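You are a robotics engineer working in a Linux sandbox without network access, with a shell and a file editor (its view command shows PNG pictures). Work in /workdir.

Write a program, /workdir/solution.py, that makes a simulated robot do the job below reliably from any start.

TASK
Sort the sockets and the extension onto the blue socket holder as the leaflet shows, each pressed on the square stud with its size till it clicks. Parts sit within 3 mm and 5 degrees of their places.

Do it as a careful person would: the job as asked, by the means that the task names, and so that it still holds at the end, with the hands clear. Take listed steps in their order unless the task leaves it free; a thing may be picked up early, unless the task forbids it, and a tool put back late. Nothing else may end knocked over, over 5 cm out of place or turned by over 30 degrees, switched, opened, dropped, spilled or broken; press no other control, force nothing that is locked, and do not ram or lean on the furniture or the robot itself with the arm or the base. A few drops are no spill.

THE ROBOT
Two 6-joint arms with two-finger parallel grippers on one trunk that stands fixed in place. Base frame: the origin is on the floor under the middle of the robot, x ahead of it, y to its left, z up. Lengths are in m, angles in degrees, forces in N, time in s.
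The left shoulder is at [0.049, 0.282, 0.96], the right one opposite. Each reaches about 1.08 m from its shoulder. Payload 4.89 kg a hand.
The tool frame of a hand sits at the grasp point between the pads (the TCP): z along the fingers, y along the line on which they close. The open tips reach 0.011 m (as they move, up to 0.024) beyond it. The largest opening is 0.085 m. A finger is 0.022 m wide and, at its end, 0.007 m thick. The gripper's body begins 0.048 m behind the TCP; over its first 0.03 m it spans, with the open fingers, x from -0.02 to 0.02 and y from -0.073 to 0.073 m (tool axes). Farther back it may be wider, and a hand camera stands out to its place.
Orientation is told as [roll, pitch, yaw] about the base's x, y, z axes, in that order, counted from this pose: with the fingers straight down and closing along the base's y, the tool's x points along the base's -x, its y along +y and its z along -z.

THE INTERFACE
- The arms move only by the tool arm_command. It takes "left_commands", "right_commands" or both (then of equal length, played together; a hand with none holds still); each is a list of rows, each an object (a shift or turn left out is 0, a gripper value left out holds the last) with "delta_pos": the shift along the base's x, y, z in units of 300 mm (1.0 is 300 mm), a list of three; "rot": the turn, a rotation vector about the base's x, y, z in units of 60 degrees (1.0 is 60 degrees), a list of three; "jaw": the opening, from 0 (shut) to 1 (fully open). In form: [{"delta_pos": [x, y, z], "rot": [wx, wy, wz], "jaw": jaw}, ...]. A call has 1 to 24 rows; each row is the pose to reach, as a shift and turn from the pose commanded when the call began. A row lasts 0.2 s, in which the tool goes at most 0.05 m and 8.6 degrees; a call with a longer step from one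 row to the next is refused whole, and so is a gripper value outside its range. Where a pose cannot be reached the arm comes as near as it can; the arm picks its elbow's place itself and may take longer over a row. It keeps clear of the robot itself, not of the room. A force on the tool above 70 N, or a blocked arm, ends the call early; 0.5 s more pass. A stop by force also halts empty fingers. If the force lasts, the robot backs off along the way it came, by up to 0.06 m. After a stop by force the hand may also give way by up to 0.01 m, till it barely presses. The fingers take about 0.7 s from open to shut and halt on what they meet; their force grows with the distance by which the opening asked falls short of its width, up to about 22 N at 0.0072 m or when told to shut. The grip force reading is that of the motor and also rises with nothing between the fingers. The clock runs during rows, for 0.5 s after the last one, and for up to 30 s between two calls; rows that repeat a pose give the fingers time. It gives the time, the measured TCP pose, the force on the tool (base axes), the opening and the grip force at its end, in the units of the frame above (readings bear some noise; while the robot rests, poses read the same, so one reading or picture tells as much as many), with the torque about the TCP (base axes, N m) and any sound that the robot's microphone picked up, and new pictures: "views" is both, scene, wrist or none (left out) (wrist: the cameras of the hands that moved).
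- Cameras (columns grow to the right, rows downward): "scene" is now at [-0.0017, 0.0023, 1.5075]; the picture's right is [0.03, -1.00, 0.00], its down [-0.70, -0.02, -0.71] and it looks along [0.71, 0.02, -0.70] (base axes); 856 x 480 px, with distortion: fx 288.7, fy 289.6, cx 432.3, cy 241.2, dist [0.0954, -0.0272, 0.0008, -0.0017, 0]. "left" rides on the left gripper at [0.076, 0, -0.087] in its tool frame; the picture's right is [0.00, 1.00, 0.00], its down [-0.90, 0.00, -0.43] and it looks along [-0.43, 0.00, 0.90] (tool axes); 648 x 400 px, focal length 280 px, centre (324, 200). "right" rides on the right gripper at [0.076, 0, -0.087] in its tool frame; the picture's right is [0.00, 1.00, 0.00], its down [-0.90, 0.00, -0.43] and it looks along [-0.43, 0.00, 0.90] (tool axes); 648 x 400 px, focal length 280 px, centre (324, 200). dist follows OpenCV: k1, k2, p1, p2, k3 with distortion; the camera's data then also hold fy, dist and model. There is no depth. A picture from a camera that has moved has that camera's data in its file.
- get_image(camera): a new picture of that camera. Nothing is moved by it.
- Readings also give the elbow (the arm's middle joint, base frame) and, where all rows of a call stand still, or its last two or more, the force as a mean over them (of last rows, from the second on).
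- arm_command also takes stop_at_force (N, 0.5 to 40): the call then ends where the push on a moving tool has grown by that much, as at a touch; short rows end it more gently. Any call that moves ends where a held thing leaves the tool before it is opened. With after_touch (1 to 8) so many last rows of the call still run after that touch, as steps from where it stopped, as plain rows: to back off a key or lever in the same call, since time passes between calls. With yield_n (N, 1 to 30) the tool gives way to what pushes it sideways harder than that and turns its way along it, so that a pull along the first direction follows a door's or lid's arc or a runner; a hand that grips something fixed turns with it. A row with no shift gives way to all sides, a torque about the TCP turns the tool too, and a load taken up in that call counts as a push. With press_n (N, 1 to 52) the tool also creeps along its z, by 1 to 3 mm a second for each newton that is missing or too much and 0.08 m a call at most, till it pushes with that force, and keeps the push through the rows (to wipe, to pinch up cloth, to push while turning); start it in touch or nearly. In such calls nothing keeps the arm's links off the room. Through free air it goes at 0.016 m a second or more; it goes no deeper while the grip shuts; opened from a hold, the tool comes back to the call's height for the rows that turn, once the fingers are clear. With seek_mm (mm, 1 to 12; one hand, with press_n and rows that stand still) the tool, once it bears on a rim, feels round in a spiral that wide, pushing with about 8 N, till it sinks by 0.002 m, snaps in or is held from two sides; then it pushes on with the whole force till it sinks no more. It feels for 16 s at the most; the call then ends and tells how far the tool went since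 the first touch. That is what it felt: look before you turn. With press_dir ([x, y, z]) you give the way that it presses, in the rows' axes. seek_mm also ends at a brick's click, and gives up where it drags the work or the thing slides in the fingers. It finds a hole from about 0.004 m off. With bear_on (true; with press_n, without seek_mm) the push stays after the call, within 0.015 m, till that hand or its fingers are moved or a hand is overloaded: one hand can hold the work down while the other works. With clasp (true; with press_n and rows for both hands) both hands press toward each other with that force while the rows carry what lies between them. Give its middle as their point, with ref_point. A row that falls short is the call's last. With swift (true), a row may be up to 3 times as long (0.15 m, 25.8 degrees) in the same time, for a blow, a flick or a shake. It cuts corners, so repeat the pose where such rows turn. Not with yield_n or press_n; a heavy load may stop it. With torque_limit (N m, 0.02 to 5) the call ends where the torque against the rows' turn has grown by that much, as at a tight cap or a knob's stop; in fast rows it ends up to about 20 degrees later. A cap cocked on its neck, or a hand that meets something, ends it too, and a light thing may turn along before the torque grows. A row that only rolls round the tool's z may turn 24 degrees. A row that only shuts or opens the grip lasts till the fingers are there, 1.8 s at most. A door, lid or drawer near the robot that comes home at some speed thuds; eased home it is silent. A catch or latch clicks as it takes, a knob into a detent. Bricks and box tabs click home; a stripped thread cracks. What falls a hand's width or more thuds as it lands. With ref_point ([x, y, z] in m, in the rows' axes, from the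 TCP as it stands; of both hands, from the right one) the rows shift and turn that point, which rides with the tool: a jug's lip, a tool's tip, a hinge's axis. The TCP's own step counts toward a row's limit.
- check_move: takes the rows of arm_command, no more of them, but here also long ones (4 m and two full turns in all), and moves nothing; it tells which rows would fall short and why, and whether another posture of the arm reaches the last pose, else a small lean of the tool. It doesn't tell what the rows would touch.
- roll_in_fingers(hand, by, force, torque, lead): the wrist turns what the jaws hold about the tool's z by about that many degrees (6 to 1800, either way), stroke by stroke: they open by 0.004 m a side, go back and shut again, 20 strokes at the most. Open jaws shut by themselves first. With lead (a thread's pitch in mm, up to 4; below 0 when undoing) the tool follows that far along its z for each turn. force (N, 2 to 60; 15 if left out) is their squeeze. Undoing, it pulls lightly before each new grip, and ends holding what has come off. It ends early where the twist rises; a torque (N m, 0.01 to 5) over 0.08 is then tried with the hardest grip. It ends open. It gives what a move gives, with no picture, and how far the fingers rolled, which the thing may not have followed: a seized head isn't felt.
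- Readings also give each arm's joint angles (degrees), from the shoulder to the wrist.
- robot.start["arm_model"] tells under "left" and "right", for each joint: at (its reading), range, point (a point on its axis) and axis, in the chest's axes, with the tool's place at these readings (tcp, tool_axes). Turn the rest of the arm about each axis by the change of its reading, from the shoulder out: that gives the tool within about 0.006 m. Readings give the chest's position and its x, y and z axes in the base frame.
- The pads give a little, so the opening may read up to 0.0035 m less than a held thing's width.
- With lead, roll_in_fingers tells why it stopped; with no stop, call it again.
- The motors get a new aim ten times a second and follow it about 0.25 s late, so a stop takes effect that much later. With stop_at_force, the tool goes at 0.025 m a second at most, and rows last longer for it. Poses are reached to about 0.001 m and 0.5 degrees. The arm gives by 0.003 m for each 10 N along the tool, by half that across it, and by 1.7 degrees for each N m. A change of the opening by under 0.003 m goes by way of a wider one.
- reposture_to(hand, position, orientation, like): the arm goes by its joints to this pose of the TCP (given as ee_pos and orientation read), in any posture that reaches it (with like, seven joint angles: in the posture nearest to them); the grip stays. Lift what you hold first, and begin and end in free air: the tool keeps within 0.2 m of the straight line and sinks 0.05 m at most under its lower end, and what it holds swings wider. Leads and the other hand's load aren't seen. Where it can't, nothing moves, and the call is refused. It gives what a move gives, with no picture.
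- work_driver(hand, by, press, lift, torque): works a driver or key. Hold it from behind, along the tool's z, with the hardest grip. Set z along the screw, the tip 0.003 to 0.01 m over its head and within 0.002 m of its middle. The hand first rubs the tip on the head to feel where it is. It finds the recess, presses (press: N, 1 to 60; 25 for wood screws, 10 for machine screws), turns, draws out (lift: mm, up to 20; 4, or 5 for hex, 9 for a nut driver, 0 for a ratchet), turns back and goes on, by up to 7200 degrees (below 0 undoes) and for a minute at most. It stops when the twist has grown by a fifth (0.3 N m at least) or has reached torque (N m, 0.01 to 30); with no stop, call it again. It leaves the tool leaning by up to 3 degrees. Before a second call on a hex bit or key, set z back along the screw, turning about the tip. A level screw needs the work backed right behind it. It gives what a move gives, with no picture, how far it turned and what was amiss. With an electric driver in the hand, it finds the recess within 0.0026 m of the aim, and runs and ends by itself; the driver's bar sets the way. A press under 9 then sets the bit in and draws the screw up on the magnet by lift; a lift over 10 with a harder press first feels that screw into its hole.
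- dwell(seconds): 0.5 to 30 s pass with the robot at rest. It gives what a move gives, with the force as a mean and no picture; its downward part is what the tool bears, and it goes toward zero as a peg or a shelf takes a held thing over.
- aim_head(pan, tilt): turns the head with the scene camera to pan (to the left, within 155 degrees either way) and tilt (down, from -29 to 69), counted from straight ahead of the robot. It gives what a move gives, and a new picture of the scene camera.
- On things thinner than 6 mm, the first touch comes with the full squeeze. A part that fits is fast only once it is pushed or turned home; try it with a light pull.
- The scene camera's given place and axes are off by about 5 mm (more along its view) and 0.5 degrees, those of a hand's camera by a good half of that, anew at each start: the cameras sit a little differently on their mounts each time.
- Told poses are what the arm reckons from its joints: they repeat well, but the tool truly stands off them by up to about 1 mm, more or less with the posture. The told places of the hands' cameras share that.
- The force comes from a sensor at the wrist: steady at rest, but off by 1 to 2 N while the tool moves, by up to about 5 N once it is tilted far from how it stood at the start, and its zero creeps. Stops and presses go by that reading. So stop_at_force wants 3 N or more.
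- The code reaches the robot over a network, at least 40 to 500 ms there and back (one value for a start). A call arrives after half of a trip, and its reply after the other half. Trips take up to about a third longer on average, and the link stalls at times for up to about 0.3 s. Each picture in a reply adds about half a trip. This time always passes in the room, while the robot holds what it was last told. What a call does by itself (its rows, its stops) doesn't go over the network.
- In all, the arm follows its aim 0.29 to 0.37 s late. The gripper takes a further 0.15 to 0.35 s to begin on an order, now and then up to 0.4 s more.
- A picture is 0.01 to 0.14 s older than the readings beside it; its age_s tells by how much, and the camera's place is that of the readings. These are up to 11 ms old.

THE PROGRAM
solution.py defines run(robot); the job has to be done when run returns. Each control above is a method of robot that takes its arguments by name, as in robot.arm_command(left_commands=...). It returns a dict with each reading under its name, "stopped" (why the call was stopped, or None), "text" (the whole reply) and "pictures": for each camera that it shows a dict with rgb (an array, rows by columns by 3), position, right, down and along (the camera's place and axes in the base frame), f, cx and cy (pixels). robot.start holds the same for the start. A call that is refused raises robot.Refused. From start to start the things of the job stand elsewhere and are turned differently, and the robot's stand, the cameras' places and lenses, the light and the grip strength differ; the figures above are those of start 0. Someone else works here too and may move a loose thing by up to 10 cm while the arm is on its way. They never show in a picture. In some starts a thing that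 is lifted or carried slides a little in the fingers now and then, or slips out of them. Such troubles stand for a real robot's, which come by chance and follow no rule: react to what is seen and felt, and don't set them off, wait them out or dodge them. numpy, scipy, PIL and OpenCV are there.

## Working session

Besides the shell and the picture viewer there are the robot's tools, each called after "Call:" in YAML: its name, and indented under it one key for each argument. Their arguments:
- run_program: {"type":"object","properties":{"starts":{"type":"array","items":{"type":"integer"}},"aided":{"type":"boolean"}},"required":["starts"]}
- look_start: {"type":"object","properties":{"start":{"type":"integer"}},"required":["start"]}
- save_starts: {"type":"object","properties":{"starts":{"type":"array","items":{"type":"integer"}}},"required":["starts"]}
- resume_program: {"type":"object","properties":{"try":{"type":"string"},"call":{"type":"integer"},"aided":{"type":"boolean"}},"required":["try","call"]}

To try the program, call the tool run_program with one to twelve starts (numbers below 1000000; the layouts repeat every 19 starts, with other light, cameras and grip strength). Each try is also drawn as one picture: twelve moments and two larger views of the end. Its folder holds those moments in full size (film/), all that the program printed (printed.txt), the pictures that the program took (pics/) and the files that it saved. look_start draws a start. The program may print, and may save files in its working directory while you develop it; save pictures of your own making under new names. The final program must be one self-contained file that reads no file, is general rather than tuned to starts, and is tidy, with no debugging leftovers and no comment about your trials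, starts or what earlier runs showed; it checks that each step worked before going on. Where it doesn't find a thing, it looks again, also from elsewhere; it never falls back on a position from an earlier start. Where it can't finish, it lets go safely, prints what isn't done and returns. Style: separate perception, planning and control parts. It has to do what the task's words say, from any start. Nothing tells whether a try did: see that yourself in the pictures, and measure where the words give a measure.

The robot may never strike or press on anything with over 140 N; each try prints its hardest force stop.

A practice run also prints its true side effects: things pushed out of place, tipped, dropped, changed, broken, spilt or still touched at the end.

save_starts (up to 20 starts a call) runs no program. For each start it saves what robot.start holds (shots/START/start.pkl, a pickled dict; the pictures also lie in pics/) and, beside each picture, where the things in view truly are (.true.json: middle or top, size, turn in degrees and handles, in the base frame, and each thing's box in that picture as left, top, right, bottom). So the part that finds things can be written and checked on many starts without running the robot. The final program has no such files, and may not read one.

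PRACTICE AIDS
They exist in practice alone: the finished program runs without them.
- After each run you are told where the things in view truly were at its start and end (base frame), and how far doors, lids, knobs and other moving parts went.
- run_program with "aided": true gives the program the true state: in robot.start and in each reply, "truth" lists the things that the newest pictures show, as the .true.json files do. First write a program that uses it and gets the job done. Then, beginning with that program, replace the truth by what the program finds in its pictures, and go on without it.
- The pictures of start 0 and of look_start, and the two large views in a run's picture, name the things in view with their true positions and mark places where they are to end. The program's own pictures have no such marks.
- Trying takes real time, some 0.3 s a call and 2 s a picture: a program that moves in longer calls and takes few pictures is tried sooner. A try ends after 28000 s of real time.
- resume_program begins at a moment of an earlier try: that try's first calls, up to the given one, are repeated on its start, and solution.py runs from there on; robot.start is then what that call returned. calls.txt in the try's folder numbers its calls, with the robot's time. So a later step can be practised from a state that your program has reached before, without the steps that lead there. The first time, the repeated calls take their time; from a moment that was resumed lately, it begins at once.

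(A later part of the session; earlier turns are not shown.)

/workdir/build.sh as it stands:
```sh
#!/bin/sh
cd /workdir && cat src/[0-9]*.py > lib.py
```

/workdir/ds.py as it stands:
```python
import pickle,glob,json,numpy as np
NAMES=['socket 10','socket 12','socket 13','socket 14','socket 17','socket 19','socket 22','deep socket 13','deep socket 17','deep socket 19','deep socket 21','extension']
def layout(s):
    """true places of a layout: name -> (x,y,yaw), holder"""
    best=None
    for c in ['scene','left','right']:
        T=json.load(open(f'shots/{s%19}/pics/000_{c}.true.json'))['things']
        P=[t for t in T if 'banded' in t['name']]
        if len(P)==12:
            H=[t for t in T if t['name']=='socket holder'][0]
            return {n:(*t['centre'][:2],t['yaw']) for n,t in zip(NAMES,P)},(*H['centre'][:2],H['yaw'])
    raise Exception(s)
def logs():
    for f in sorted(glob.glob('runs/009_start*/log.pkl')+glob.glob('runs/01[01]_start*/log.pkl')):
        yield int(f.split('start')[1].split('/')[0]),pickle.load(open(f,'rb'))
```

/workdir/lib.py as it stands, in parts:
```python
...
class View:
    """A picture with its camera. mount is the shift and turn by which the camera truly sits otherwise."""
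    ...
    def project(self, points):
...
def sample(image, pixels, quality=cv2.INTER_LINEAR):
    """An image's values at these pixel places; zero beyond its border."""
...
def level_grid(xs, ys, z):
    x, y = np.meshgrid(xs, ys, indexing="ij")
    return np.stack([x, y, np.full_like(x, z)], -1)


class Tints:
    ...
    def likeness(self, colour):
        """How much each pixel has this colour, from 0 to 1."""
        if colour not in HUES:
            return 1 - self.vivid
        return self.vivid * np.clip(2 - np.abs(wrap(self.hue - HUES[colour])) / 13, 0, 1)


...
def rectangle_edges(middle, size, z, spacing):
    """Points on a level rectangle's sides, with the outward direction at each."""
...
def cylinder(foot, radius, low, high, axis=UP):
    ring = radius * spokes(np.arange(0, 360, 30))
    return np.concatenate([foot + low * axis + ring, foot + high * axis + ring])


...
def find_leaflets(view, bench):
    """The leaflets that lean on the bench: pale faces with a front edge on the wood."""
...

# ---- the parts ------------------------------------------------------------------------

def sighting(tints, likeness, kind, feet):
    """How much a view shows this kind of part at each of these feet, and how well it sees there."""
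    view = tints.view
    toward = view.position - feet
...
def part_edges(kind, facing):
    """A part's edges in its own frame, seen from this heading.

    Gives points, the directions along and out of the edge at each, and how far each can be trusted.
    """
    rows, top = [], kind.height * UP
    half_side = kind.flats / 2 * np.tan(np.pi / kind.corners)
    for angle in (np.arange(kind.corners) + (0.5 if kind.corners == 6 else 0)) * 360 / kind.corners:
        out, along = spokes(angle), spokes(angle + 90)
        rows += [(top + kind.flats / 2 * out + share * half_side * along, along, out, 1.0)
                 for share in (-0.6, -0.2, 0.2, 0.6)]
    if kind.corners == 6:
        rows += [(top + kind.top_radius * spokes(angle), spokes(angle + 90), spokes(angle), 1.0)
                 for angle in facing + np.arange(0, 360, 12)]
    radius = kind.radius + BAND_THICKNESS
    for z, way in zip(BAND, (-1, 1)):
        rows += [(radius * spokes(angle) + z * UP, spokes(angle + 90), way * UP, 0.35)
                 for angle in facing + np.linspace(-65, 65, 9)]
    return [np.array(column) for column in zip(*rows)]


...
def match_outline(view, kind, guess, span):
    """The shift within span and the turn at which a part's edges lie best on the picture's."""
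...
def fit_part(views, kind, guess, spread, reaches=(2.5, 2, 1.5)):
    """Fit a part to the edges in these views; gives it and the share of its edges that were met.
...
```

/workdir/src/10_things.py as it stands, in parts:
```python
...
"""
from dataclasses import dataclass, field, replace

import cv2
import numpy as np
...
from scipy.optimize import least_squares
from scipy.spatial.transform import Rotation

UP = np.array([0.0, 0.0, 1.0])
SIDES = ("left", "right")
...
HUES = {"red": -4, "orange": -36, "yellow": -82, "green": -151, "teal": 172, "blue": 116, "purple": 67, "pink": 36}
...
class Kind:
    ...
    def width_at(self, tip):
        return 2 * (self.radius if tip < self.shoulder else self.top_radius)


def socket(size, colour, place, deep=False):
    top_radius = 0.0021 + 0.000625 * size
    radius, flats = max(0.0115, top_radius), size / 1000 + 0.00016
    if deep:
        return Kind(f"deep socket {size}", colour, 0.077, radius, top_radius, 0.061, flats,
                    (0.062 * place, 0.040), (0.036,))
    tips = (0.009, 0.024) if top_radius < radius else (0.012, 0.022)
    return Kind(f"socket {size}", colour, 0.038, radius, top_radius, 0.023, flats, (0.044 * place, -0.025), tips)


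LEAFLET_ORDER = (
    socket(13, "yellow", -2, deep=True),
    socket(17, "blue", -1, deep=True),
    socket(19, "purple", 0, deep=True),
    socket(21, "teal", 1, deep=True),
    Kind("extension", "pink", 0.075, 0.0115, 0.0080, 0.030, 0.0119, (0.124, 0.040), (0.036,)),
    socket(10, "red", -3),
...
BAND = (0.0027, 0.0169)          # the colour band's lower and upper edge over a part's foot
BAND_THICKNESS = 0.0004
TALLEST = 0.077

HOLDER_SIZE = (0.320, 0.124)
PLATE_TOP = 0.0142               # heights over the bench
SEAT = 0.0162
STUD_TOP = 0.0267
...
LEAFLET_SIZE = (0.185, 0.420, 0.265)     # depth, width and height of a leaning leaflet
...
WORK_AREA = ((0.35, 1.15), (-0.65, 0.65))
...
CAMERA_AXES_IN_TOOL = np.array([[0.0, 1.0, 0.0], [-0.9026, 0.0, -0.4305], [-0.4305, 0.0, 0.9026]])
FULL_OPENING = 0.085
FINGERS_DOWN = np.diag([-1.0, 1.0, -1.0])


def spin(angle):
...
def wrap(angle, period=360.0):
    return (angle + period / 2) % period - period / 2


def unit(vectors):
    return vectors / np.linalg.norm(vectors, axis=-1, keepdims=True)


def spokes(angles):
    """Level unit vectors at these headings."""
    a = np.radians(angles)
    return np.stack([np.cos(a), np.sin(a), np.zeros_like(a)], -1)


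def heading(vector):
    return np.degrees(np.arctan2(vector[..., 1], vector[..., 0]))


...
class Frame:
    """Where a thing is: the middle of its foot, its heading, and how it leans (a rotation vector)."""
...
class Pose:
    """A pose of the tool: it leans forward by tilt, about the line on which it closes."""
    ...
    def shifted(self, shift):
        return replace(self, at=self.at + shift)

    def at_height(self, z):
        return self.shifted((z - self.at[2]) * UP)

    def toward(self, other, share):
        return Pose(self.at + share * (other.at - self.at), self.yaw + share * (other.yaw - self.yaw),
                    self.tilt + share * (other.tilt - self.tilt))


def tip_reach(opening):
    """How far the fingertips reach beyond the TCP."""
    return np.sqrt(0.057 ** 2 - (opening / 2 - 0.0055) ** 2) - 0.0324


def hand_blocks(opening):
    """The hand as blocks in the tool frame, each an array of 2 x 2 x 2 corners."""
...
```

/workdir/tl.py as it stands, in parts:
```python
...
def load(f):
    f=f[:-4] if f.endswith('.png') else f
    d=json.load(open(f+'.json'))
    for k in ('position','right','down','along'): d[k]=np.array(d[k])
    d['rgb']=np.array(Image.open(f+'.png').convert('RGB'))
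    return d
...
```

View /workdir/pics/a.png

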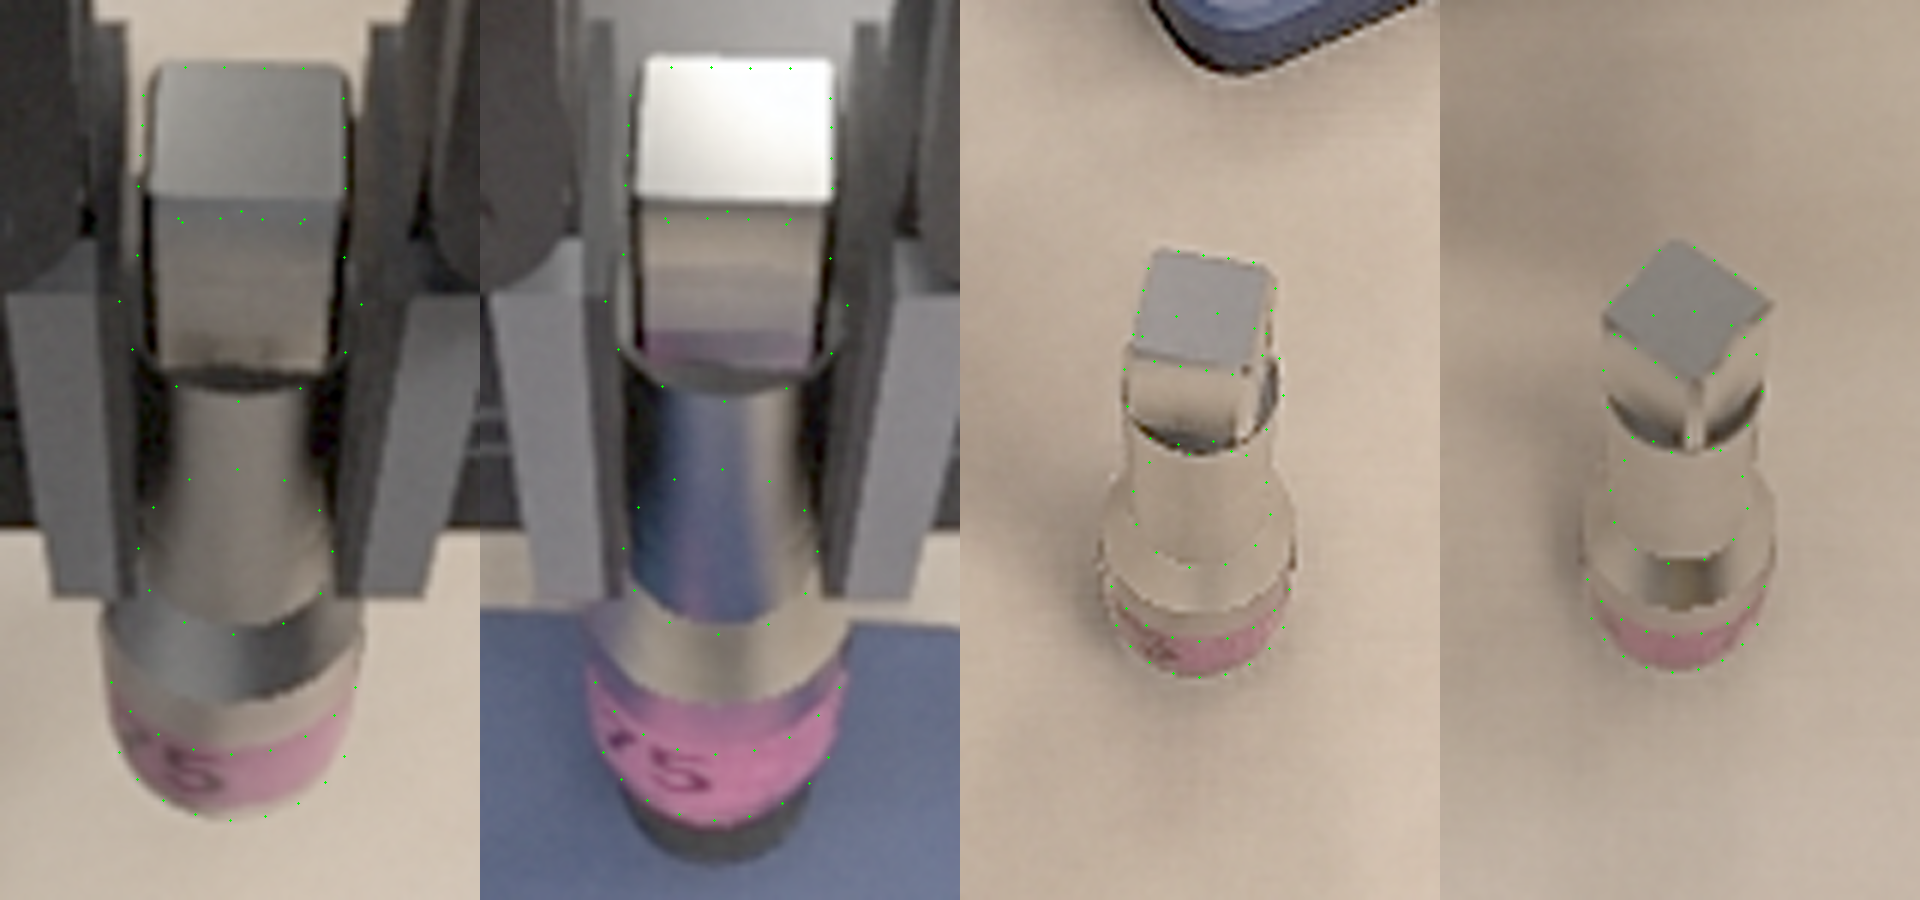

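```bash
cd /workdir && python - <<'EOF'
s=open('src/10_things.py').read()
s=s.replace("0.030, 0.0119, (0.124","0.030, 0.0113, (0.124")
s=s.replace("tips = (0.009, 0.024) if top_radius < radius else (0.012, 0.022)","tips = (0.007, 0.013, 0.025) if top_radius < radius else (0.008, 0.015, 0.022)")
s=s.replace("(0.062 * place, 0.040), (0.036,))","(0.062 * place, 0.040), (0.034,))")
s=s.replace("TALLEST = 0.077\n","EXTENSION_STEPS = ((0.0615, 0.0080), (0.0315, 0.0080), (0.0240, 0.0115))     # height, radius\n")
s=s.replace("FULL_OPENING = 0.085\n","""FULL_OPENING = 0.085
LEFT_SHOULDER = np.array([0.060, 0.420, 0.960])      # where the first two joints' axes meet
ARM_SPAN, WRIST_LINK, WRIST_OFFSET, HAND_LENGTH = 0.816, 0.100, 0.131, 0.242
""")
s=s.replace("from scipy.spatial.transform","from scipy.spatial import Delaunay\nfrom scipy.spatial.transform")
s=s.replace("from dataclasses import dataclass, field, replace\n","from dataclasses import dataclass, field, replace\nfrom functools import lru_cache\n")
open('src/10_things.py','w').write(s)
s=open('src/30_parts.py').read()
s=s.replace('''    radius = kind.radius + BAND_THICKNESS
    for z, way in zip(BAND, (-1, 1)):
        rows += [(radius * spokes(angle) + z * UP, spokes(angle + 90), way * UP, 0.35)
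''','''    arcs = [(z, kind.radius + BAND_THICKNESS, 0.35) for z in BAND]
    arcs += [(z, radius, 0.6) for z, radius in EXTENSION_STEPS if kind.corners == 4]
    for z, radius, trust in arcs:
        rows += [(radius * spokes(angle) + z * UP, spokes(angle + 90), UP, trust)
''')
s+='''

def measure_standing(view, kind, guess, span=0.006):
    """The exact place and heading of a part that stands within span of the guess; None if it isn't there."""
    part, share = fit_part([view], kind, match_outline(view, kind, guess, span), (0.003, 0.003, 0.002, 10, 0.01, 0.01))
    measure_standing.info = share
    return part if share >= GOOD_FIT else None


def measure_held(view, kind, expected, closing):
    """Where a held part is, which may have slid down or swung about the closing line; None if unclear."""
    best_share, best = 0.0, None
    spread = (0.003, 0.003, 0.003, 10, 4, 4)
    for slide, swing in [(0, 0)] + [(s, w) for s in (0, 0.005, 0.010, 0.016) for w in (0, -8, 8, -18, 18)]:
        guess = replace(expected, lean=expected.lean + swing * closing)
        guess.foot = expected.points(kind.height * UP) - guess.axes @ (kind.height * UP) - slide * UP
        if best is not None:
            guess = match_outline(view, kind, guess, 0.006)
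        part, share = fit_part([view], kind, guess, spread)
        if best is None or share > best_share:
            best_share, best = share, part
        if best_share >= GOOD_FIT + 0.15:
            break
    measure_held.info = best_share
    return best if best_share >= GOOD_FIT - 0.1 else None


def band_shows(tints, kind, part):
    """Whether the band of a part that stands here has this kind's colour rather than another."""
    facing = heading(tints.view.position - part.foot) + np.linspace(-60, 60, 13)
    points = part.foot + kind.radius * spokes(facing)[:, None] + np.array([0.006, 0.010, 0.014])[:, None] * UP
    pixels = tints.view.project(points)
    shares = {colour: sample(tints.likeness(colour), pixels).mean() for colour in HUES}
    return max(shares.values()) < 0.3 or max(shares, key=shares.get) == kind.colour
'''
s=s.replace("# ---- the parts ------------------------------------------------------------------------\n","# ---- the parts ------------------------------------------------------------------------\n\nGOOD_FIT = 0.6       # share of a part's edges that a fit has to meet\n\n")
open('src/30_parts.py','w').write(s)
EOF
cat > src/40_plan.py <<'EOF'


# ======================================================================================
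# Planning
# ======================================================================================

LOOK_HEIGHT, CARRY_HEIGHT = 0.135, 0.185     # of the TCP over the bench
TILTS = (0, 10, 20, 30, 38)
YAWS = np.arange(-125, 126, 5.0)
PICK_PLAY, RELEASE_PLAY = 0.012, 0.005       # by how much the fingers open wider than the part


@dataclass
class Bench:
    """What is known to stand on the bench."""
    holder: Frame
    leaflets: list
    loose: dict = field(default_factory=dict)
    seated: list = field(default_factory=list)
    known_wood: list = field(default_factory=list)

    @property
    def height(self):
        return self.holder.foot[2]

    def seat(self, kind):
        return Frame(self.holder.points([*kind.stud, SEAT]), self.holder.yaw)

    def standing(self, without=None):
        parts = {**self.loose, **{kind: self.seat(kind) for kind in self.seated}}
        return {kind: part for kind, part in parts.items() if kind != without}

    def outlines(self, without=None):
        return [cylinder(part.foot, kind.radius, 0, kind.height, part.axes[:, 2])
                for kind, part in self.standing(without).items()]

    def off_holder(self, points):
        return (np.abs(self.holder.local(points)[..., :2]) - np.array(HOLDER_SIZE) / 2).max(-1)

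    def room(self, points, without=None):
        """How far each cloud of points (the last but one axis) stays from everything."""
        above = points[..., 2] - self.height
        gaps = np.minimum(above, np.maximum(self.off_holder(points), above - PLATE_TOP))
        posts = [(part.foot, kind.radius, kind.height) for kind, part in self.standing(without).items()]
        posts += [(self.seat(kind).foot, 0.009, STUD_TOP - SEAT) for kind in LEAFLET_ORDER if kind != without]
        low, high = points.reshape(-1, 3).min(0), points.reshape(-1, 3).max(0)
        for foot, radius, height in posts:
            if np.all(foot[:2] > low[:2] - 0.04) and np.all(foot[:2] < high[:2] + 0.04):
                beside = np.hypot(points[..., 0] - foot[0], points[..., 1] - foot[1]) - radius
                gaps = np.minimum(gaps, np.maximum(beside, points[..., 2] - foot[2] - height))
        depth, width, height = LEAFLET_SIZE
        for leaflet in self.leaflets:
            local = leaflet.local(points)
            before = (local[..., 2] * depth - local[..., 0] * height) / np.hypot(depth, height)
            outside = np.maximum(np.maximum(before, np.abs(local[..., 1]) - width / 2), local[..., 2] - height)
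            gaps = np.minimum(gaps, outside - 0.010)
        return gaps.min(-1)


@lru_cache(maxsize=None)
def hand_cloud(opening):
    """Points on the edges and faces of the hand's blocks, in the tool frame."""
    clouds = []
    for block in hand_blocks(opening):
        sizes = [np.linalg.norm(np.diff(block, axis=axis), axis=-1).max() for axis in range(3)]
        shares = [np.linspace(0, 1, 1 + int(np.ceil(size / limit))) for size, limit in zip(sizes, (0.006, 0.02, 0.008))]
        weights = [np.stack([1 - share, share], 1) for share in shares]
        filled = np.einsum("ai,bj,ck,ijkd->abcd", *weights, block)
        skin = np.ones(filled.shape[:3], bool)
        skin[1:-1, 1:-1, 1:-1] = False
        clouds.append(filled[skin])
    return np.concatenate(clouds)


def hand_points(poses, opening):
    cloud = hand_cloud(round(opening, 3))
    return np.array([pose.at + cloud @ pose.axes.T for pose in poses])


def reach_to_spare(side, pose):
    """By how much the arm is short of its full stretch in this pose."""
    sign = 1 if side == "left" else -1
    along = pose.axes[:, 2]
    wrist = pose.at - HAND_LENGTH * along - LEFT_SHOULDER * (1, sign, 1)
    azimuth = heading(wrist) + sign * np.degrees(np.arcsin(min(WRIST_OFFSET / np.hypot(*wrist[:2]), 1)))
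    if abs(pose.yaw - azimuth) > 150:
        return -1.0
    joint = wrist - WRIST_LINK * unit(np.cross(along, spokes(azimuth + 90)))
    return ARM_SPAN - np.hypot(joint @ spokes(azimuth), joint[2])


@dataclass
class Grip:
    """How a hand holds a part: its foot in the tool frame, and the tool's tilt and yaw less the part's
    heading while the part is upright."""
    kind: Kind
    width: float
    foot: np.ndarray
    tilt: float
    twist: float = 0.0

    @classmethod
    def planned(cls, kind, tip, tilt):
        width, axes = kind.width_at(tip), Pose(np.zeros(3), 0, tilt).axes
        return cls(kind, width, (0, 0, tip_reach(width) - 0.010) - (tip + 0.010) * UP @ axes, tilt)

    def pose(self, foot, yaw):
        """The tool's pose at this yaw that has the part upright on this foot."""
        pose = Pose(np.zeros(3), yaw, self.tilt)
        return pose.shifted(foot - pose.axes @ self.foot)


@dataclass
class Plan:
    """Which hand takes a part and how, and where it goes: onto its stud, or first to a spot on the bench."""
    cost: float
    side: str
    grip: Grip
    yaw: float
    spot: np.ndarray = None
    spot_yaw: float = 0.0


def pose_costs(bench, grip, foot, play, on_bench):
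    """For each hand, how unwelcome each of YAWS is for holding a part on this foot; infinite if impossible."""
    poses = [grip.pose(foot, yaw) for yaw in YAWS]
    spare = {side: np.array([min(reach_to_spare(side, pose), reach_to_spare(side, pose.at_height(bench.height + CARRY_HEIGHT)))
                             for pose in poses]) for side in SIDES}
    room, within = np.zeros(len(YAWS)), np.maximum(*spare.values()) > 0.010
    if within.any():
        points = hand_points([pose for pose, reached in zip(poses, within) if reached], grip.width + play)
        room[within] = bench.room(points, grip.kind)
        if on_bench:
            # Beyond the fingers' own ring the hand stays high, for low things that are not on the map.
            afar = np.hypot(points[..., 0] - foot[0], points[..., 1] - foot[1]) - 0.045
            room[within] = np.minimum(room[within], np.maximum(-afar, points[..., 2] - bench.height - 0.040).min(1))
    costs = np.where(room > 0.001, (np.maximum(0.006 - room, 0) / 0.0016) ** 2, np.inf) + (YAWS / 110) ** 2
    return {side: costs + np.where(spare[side] > 0.010, 3 * np.exp(-spare[side] / 0.04), np.inf) for side in SIDES}


def trial_yaws(costs, aligned, corners):
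    """The tool's yaws at which to try a part on its stud, and their cost.

    At the yaw aligned the part's corners lie along the holder. A hexagon hides which of three headings,
    30 degrees apart, the square hole below it has; each has four yaws that suit it.
    """
    yaws, total = [], []
    for hole in (0, 30, 60) if corners == 6 else (0,):
        options = wrap(aligned + hole + 90 * np.arange(4))
        prices = np.interp(options, YAWS, np.minimum(costs, 1e4), left=1e4, right=1e4)
        yaws.append(options[prices.argmin()])
        total.append(prices.min())
    return sorted(yaws), (np.mean(total) + max(total)) / 2


def grips(kind):
    for tilt in TILTS:
        for rank, tip in enumerate(kind.tips):
            yield Grip.planned(kind, tip, tilt), tilt / 8 + 1.2 * rank


def seating_costs(bench, grip):
    return pose_costs(bench, grip, bench.seat(grip.kind).foot, RELEASE_PLAY, False)


def plan_direct(bench, kind, part, sides, seatings):
    """The best way to take a part and put it on its stud in one grip; None if there is none."""
    best = Plan(100.0, None, None, 0.0)
    for index, (grip, price) in enumerate(grips(kind)):
        if price >= best.cost:
            continue
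        if index not in seatings:
            seatings[index] = seating_costs(bench, grip)
        picking = pose_costs(bench, grip, part.foot, PICK_PLAY, True)
        for side in sides:
            for yaw, cost in zip(YAWS, price + picking[side]):
                if cost < best.cost:
                    cost += trial_yaws(seatings[index][side], yaw + bench.holder.yaw - part.yaw, kind.corners)[1]
                    if cost < best.cost:
                        best = Plan(cost, side, grip, yaw)
    return best if best.side else None


def free_spots(bench, kind):
    """Places on bare bench near the holder, between things that were seen standing on it."""
    grid = level_grid(*[np.arange(low, high, 0.04) for low, high in WORK_AREA], bench.height).reshape(-1, 3)
    corners = bench.holder.points(rectangle_edges((0, 0), np.add(HOLDER_SIZE, 0.1), 0, 0.2)[0])
    hull = Delaunay(np.array([*bench.known_wood, *corners])[:, :2])
    grid = grid[(hull.find_simplex(grid[:, :2]) >= 0) & (np.abs(bench.off_holder(grid) - 0.085) < 0.045)]
    room = bench.room(grid[:, None] + 0.03 * UP + 0.03 * spokes(np.arange(0, 360, 30)), kind)
    return grid[room > 0.015]


def plan_detour(bench, kind, part, sides, seatings):
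    """The best way to bring a part to a spot from which it can be seated; None if there is none."""
    spots = free_spots(bench, kind)
    stretch = [max(np.linalg.norm(spot - LEFT_SHOULDER * (1, sign, 1)) for sign in (1, -1)) for spot in spots]
    onward = [(spot, plan_direct(bench, kind, Frame(spot), SIDES, seatings)) for spot in spots[np.argsort(stretch)[:6]]]
    best = Plan(100.0, None, None, 0.0)
    for grip, price in grips(kind):
        picking = pose_costs(bench, grip, part.foot, PICK_PLAY, True) if price < best.cost else {}
        for side in picking.keys() & set(sides):
            for spot, rest in onward:
                cost = picking[side].min() + 0.5 * price + (rest.cost + 3 if rest else np.inf)
                if cost < best.cost:
                    placing = pose_costs(bench, grip, spot, PICK_PLAY, True)[side]
                    if cost + placing.min() < best.cost:
                        best = Plan(cost + placing.min(), side, grip, YAWS[picking[side].argmin()],
                                    spot, YAWS[placing.argmin()])
    return best if best.side else None


def plan_part(bench, kind, sides=SIDES):
    seatings, part = {}, bench.loose[kind]
    plans = [plan_direct(bench, kind, part, sides, seatings)]
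    if plans[0] is None or plans[0].cost > 6:
        plans.append(plan_detour(bench, kind, part, sides, seatings))
    return min(filter(None, plans), key=lambda plan: plan.cost, default=None)


def within_reach(bench, side, pose):
    """This pose, drawn back toward the shoulder till the arm reaches it and the open hand has room."""
    back = unit((LEFT_SHOULDER * (1, 1 if side == "left" else -1, 1) - pose.at) * (1, 1, 0))
    for _ in range(50):
        if reach_to_spare(side, pose) > 0.02 and bench.room(hand_points([pose], FULL_OPENING))[0] > 0.012:
            break
        pose = pose.shifted(0.01 * back)
    return pose


def route(bench, side, start, goal, opening):
    """Poses that lead from start to goal over everything on the bench and round the leaflets."""
    z = max(bench.height + CARRY_HEIGHT, min(start.at[2], goal.at[2]))
    ends = [pose.at_height(max(z, pose.at[2])) for pose in (start, goal)]
    for back in (0, 0.05, 0.10, 0.16, 0.24):
        path = [ends[0], *(end.shifted((-back, 0, 0)) for end in ends if back), ends[1]]
        poses = [a.toward(b, share) for a, b in zip(path, path[1:]) for share in np.linspace(0, 1, 12)]
        room, spare = bench.room(hand_points(poses, opening)), [reach_to_spare(side, pose) for pose in poses]
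        if room.min() > min(0.02, room[0], room[-1]) - 0.003 and min(spare) > min(0.01, spare[0], spare[-1]) - 0.002:
            break
    return [*path, goal]
EOF
./build.sh; cat > t9.py <<'EOF'
from lib import *
from ds import *
import time,sys
np.set_printoptions(precision=2,suppress=True,linewidth=200)
print(len(hand_cloud(.03)))
for s in range(19):
    P,H=layout(s); d=pickle.load(open(f'shots/{s}/start.pkl','rb'))
    lf=find_leaflets(View(d['pictures']['scene']),.74)
    b=Bench(Frame(np.array([*H[:2],.74]),H[2]),lf,{k:Frame(np.array([*P[k.name][:2],.74]),P[k.name][2]) for k in LEAFLET_ORDER})
    b.known_wood=[p.foot for p in b.loose.values()]
    t0=time.time(); out=[]
    for k in LEAFLET_ORDER:
        for i in range(3):
            p=plan_part(b,k)
            if p is None: out.append('NONE'); break
            tip=-(Pose(np.zeros(3),0,p.grip.tilt).axes@(p.grip.foot-[0,0,tip_reach(p.grip.width)-.01]))[2]-.01
            out.append('%s%s%d/%.0f:%.0f'%('>' if p.spot is not None else '',p.side[0],p.grip.tilt,tip*1e3,p.cost))
            if p.spot is None: break
            b.loose[k]=Frame(p.spot,b.loose[k].yaw+p.spot_yaw-p.yaw)
        del b.loose[k]; b.seated.append(k)
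    print(s,len(lf),' '.join(out),round(time.time()-t0),flush=True)
EOF
python t9.py
```

```text
1838
0 1 l20/34:4 r20/34:4 l0/34:1 l0/34:1 l0/36:0 l20/13:7 l0/7:4 l0/7:4 l0/7:1 l10/8:5 l10/8:4 r0/22:8 12
1 1 l0/34:1 r10/34:3 r0/34:3 r0/34:2 r20/36:4 l0/7:0 l0/7:1 r20/25:6 r0/7:1 r0/8:2 >l0/8:7 r10/8:4 r20/15:4 8
2 2 l0/34:0 r0/34:0 l0/34:0 r0/34:0 l10/36:2 r0/7:0 l0/7:1 r0/7:1 l0/7:1 r0/8:1 l0/22:6 r0/22:8 11
3 1 l0/34:1 r0/34:2 r20/34:4 r30/34:5 l20/36:5 r0/7:1 l0/7:1 r0/7:1 l0/7:1 r0/8:3 >l0/8:7 r10/8:4 r20/15:4 7
4 2 l0/34:0 l0/34:1 l0/34:1 r0/34:1 l0/36:1 r0/7:1 l0/7:0 r0/7:1 l0/7:1 r0/8:1 r10/8:4 r20/15:4 2
5 1 l0/34:1 r20/34:4 l0/34:1 r0/34:1 r0/36:1 r10/13:4 l0/7:1 r0/7:2 l0/7:1 r0/8:2 l10/8:4 r20/15:4 3
6 2 l0/34:0 l30/34:5 l0/34:1 r20/34:4 l10/36:3 l0/7:1 l0/7:1 l10/13:4 l0/7:1 l0/8:1 l10/8:4 l30/22:8 6
7 1 l10/34:2 r0/34:1 l0/34:1 r0/34:1 r0/36:0 r0/7:1 l0/7:0 r0/7:1 l0/7:1 r0/8:1 r10/8:5 r20/15:4 2
8 1 l0/34:1 r0/34:1 l0/34:0 r0/34:0 l0/36:1 r0/7:1 l0/7:2 r0/7:0 l0/7:1 r0/8:1 l10/8:4 r20/15:4 2
9 2 l0/34:0 r0/34:1 l0/34:1 r0/34:1 r0/36:0 l0/7:0 l0/7:0 r0/7:1 l20/13:5 r0/8:1 l10/8:4 r20/15:4 3
10 2 l0/34:0 r0/34:1 r0/34:1 r0/34:1 l20/36:4 r0/7:1 l0/7:1 r0/7:1 r0/7:1 r0/8:1 >l0/8:8 r10/8:4 r20/15:4 6
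11 2 r0/34:0 r0/34:2 l0/34:0 l0/34:0 l0/36:1 l0/7:1 l0/7:1 l0/7:1 l0/7:1 l0/8:4 l0/22:7 >r0/8:13 l0/22:9 16
12 2 l0/34:0 r0/34:1 l0/34:0 r0/34:0 l0/36:0 r0/7:2 l0/7:1 l0/7:2 l0/7:1 r0/8:1 l10/8:4 r20/15:4 2
13 2 l0/34:0 l20/34:4 l0/34:1 l10/34:3 l0/36:1 l0/7:0 l0/7:0 l0/7:1 l0/7:1 l10/8:5 l10/8:4 r20/15:5 3
14 2 l0/34:1 r0/34:1 l10/34:3 r0/34:2 l20/36:4 r0/7:0 l0/7:1 r0/7:0 l0/7:1 r0/8:2 r10/8:4 r20/15:4 3
15 2 l0/34:1 r0/34:0 l0/34:0 l0/34:0 l0/36:0 l0/7:1 l0/7:1 l0/7:1 l0/7:1 r0/8:2 l10/8:3 r0/22:8 7
16 1 l0/34:0 r0/34:0 l0/34:0 r0/34:0 l0/36:0 r0/7:0 r0/7:0 r0/7:0 r0/7:1 r0/8:1 l10/22:5 l20/15:7 6
17 2 l0/34:2 r0/34:2 l30/34:5 l0/34:1 l0/36:1 r0/7:1 l10/13:4 r0/7:2 l20/25:6 r10/8:6 l10/22:5 l20/15:5 5
18 1 l0/34:0 l10/34:3 l20/34:4 r10/34:4 l0/36:2 l0/7:0 l0/7:0 r0/7:2 l0/7:1 r0/8:2 l10/8:4 r20/15:4 3
```

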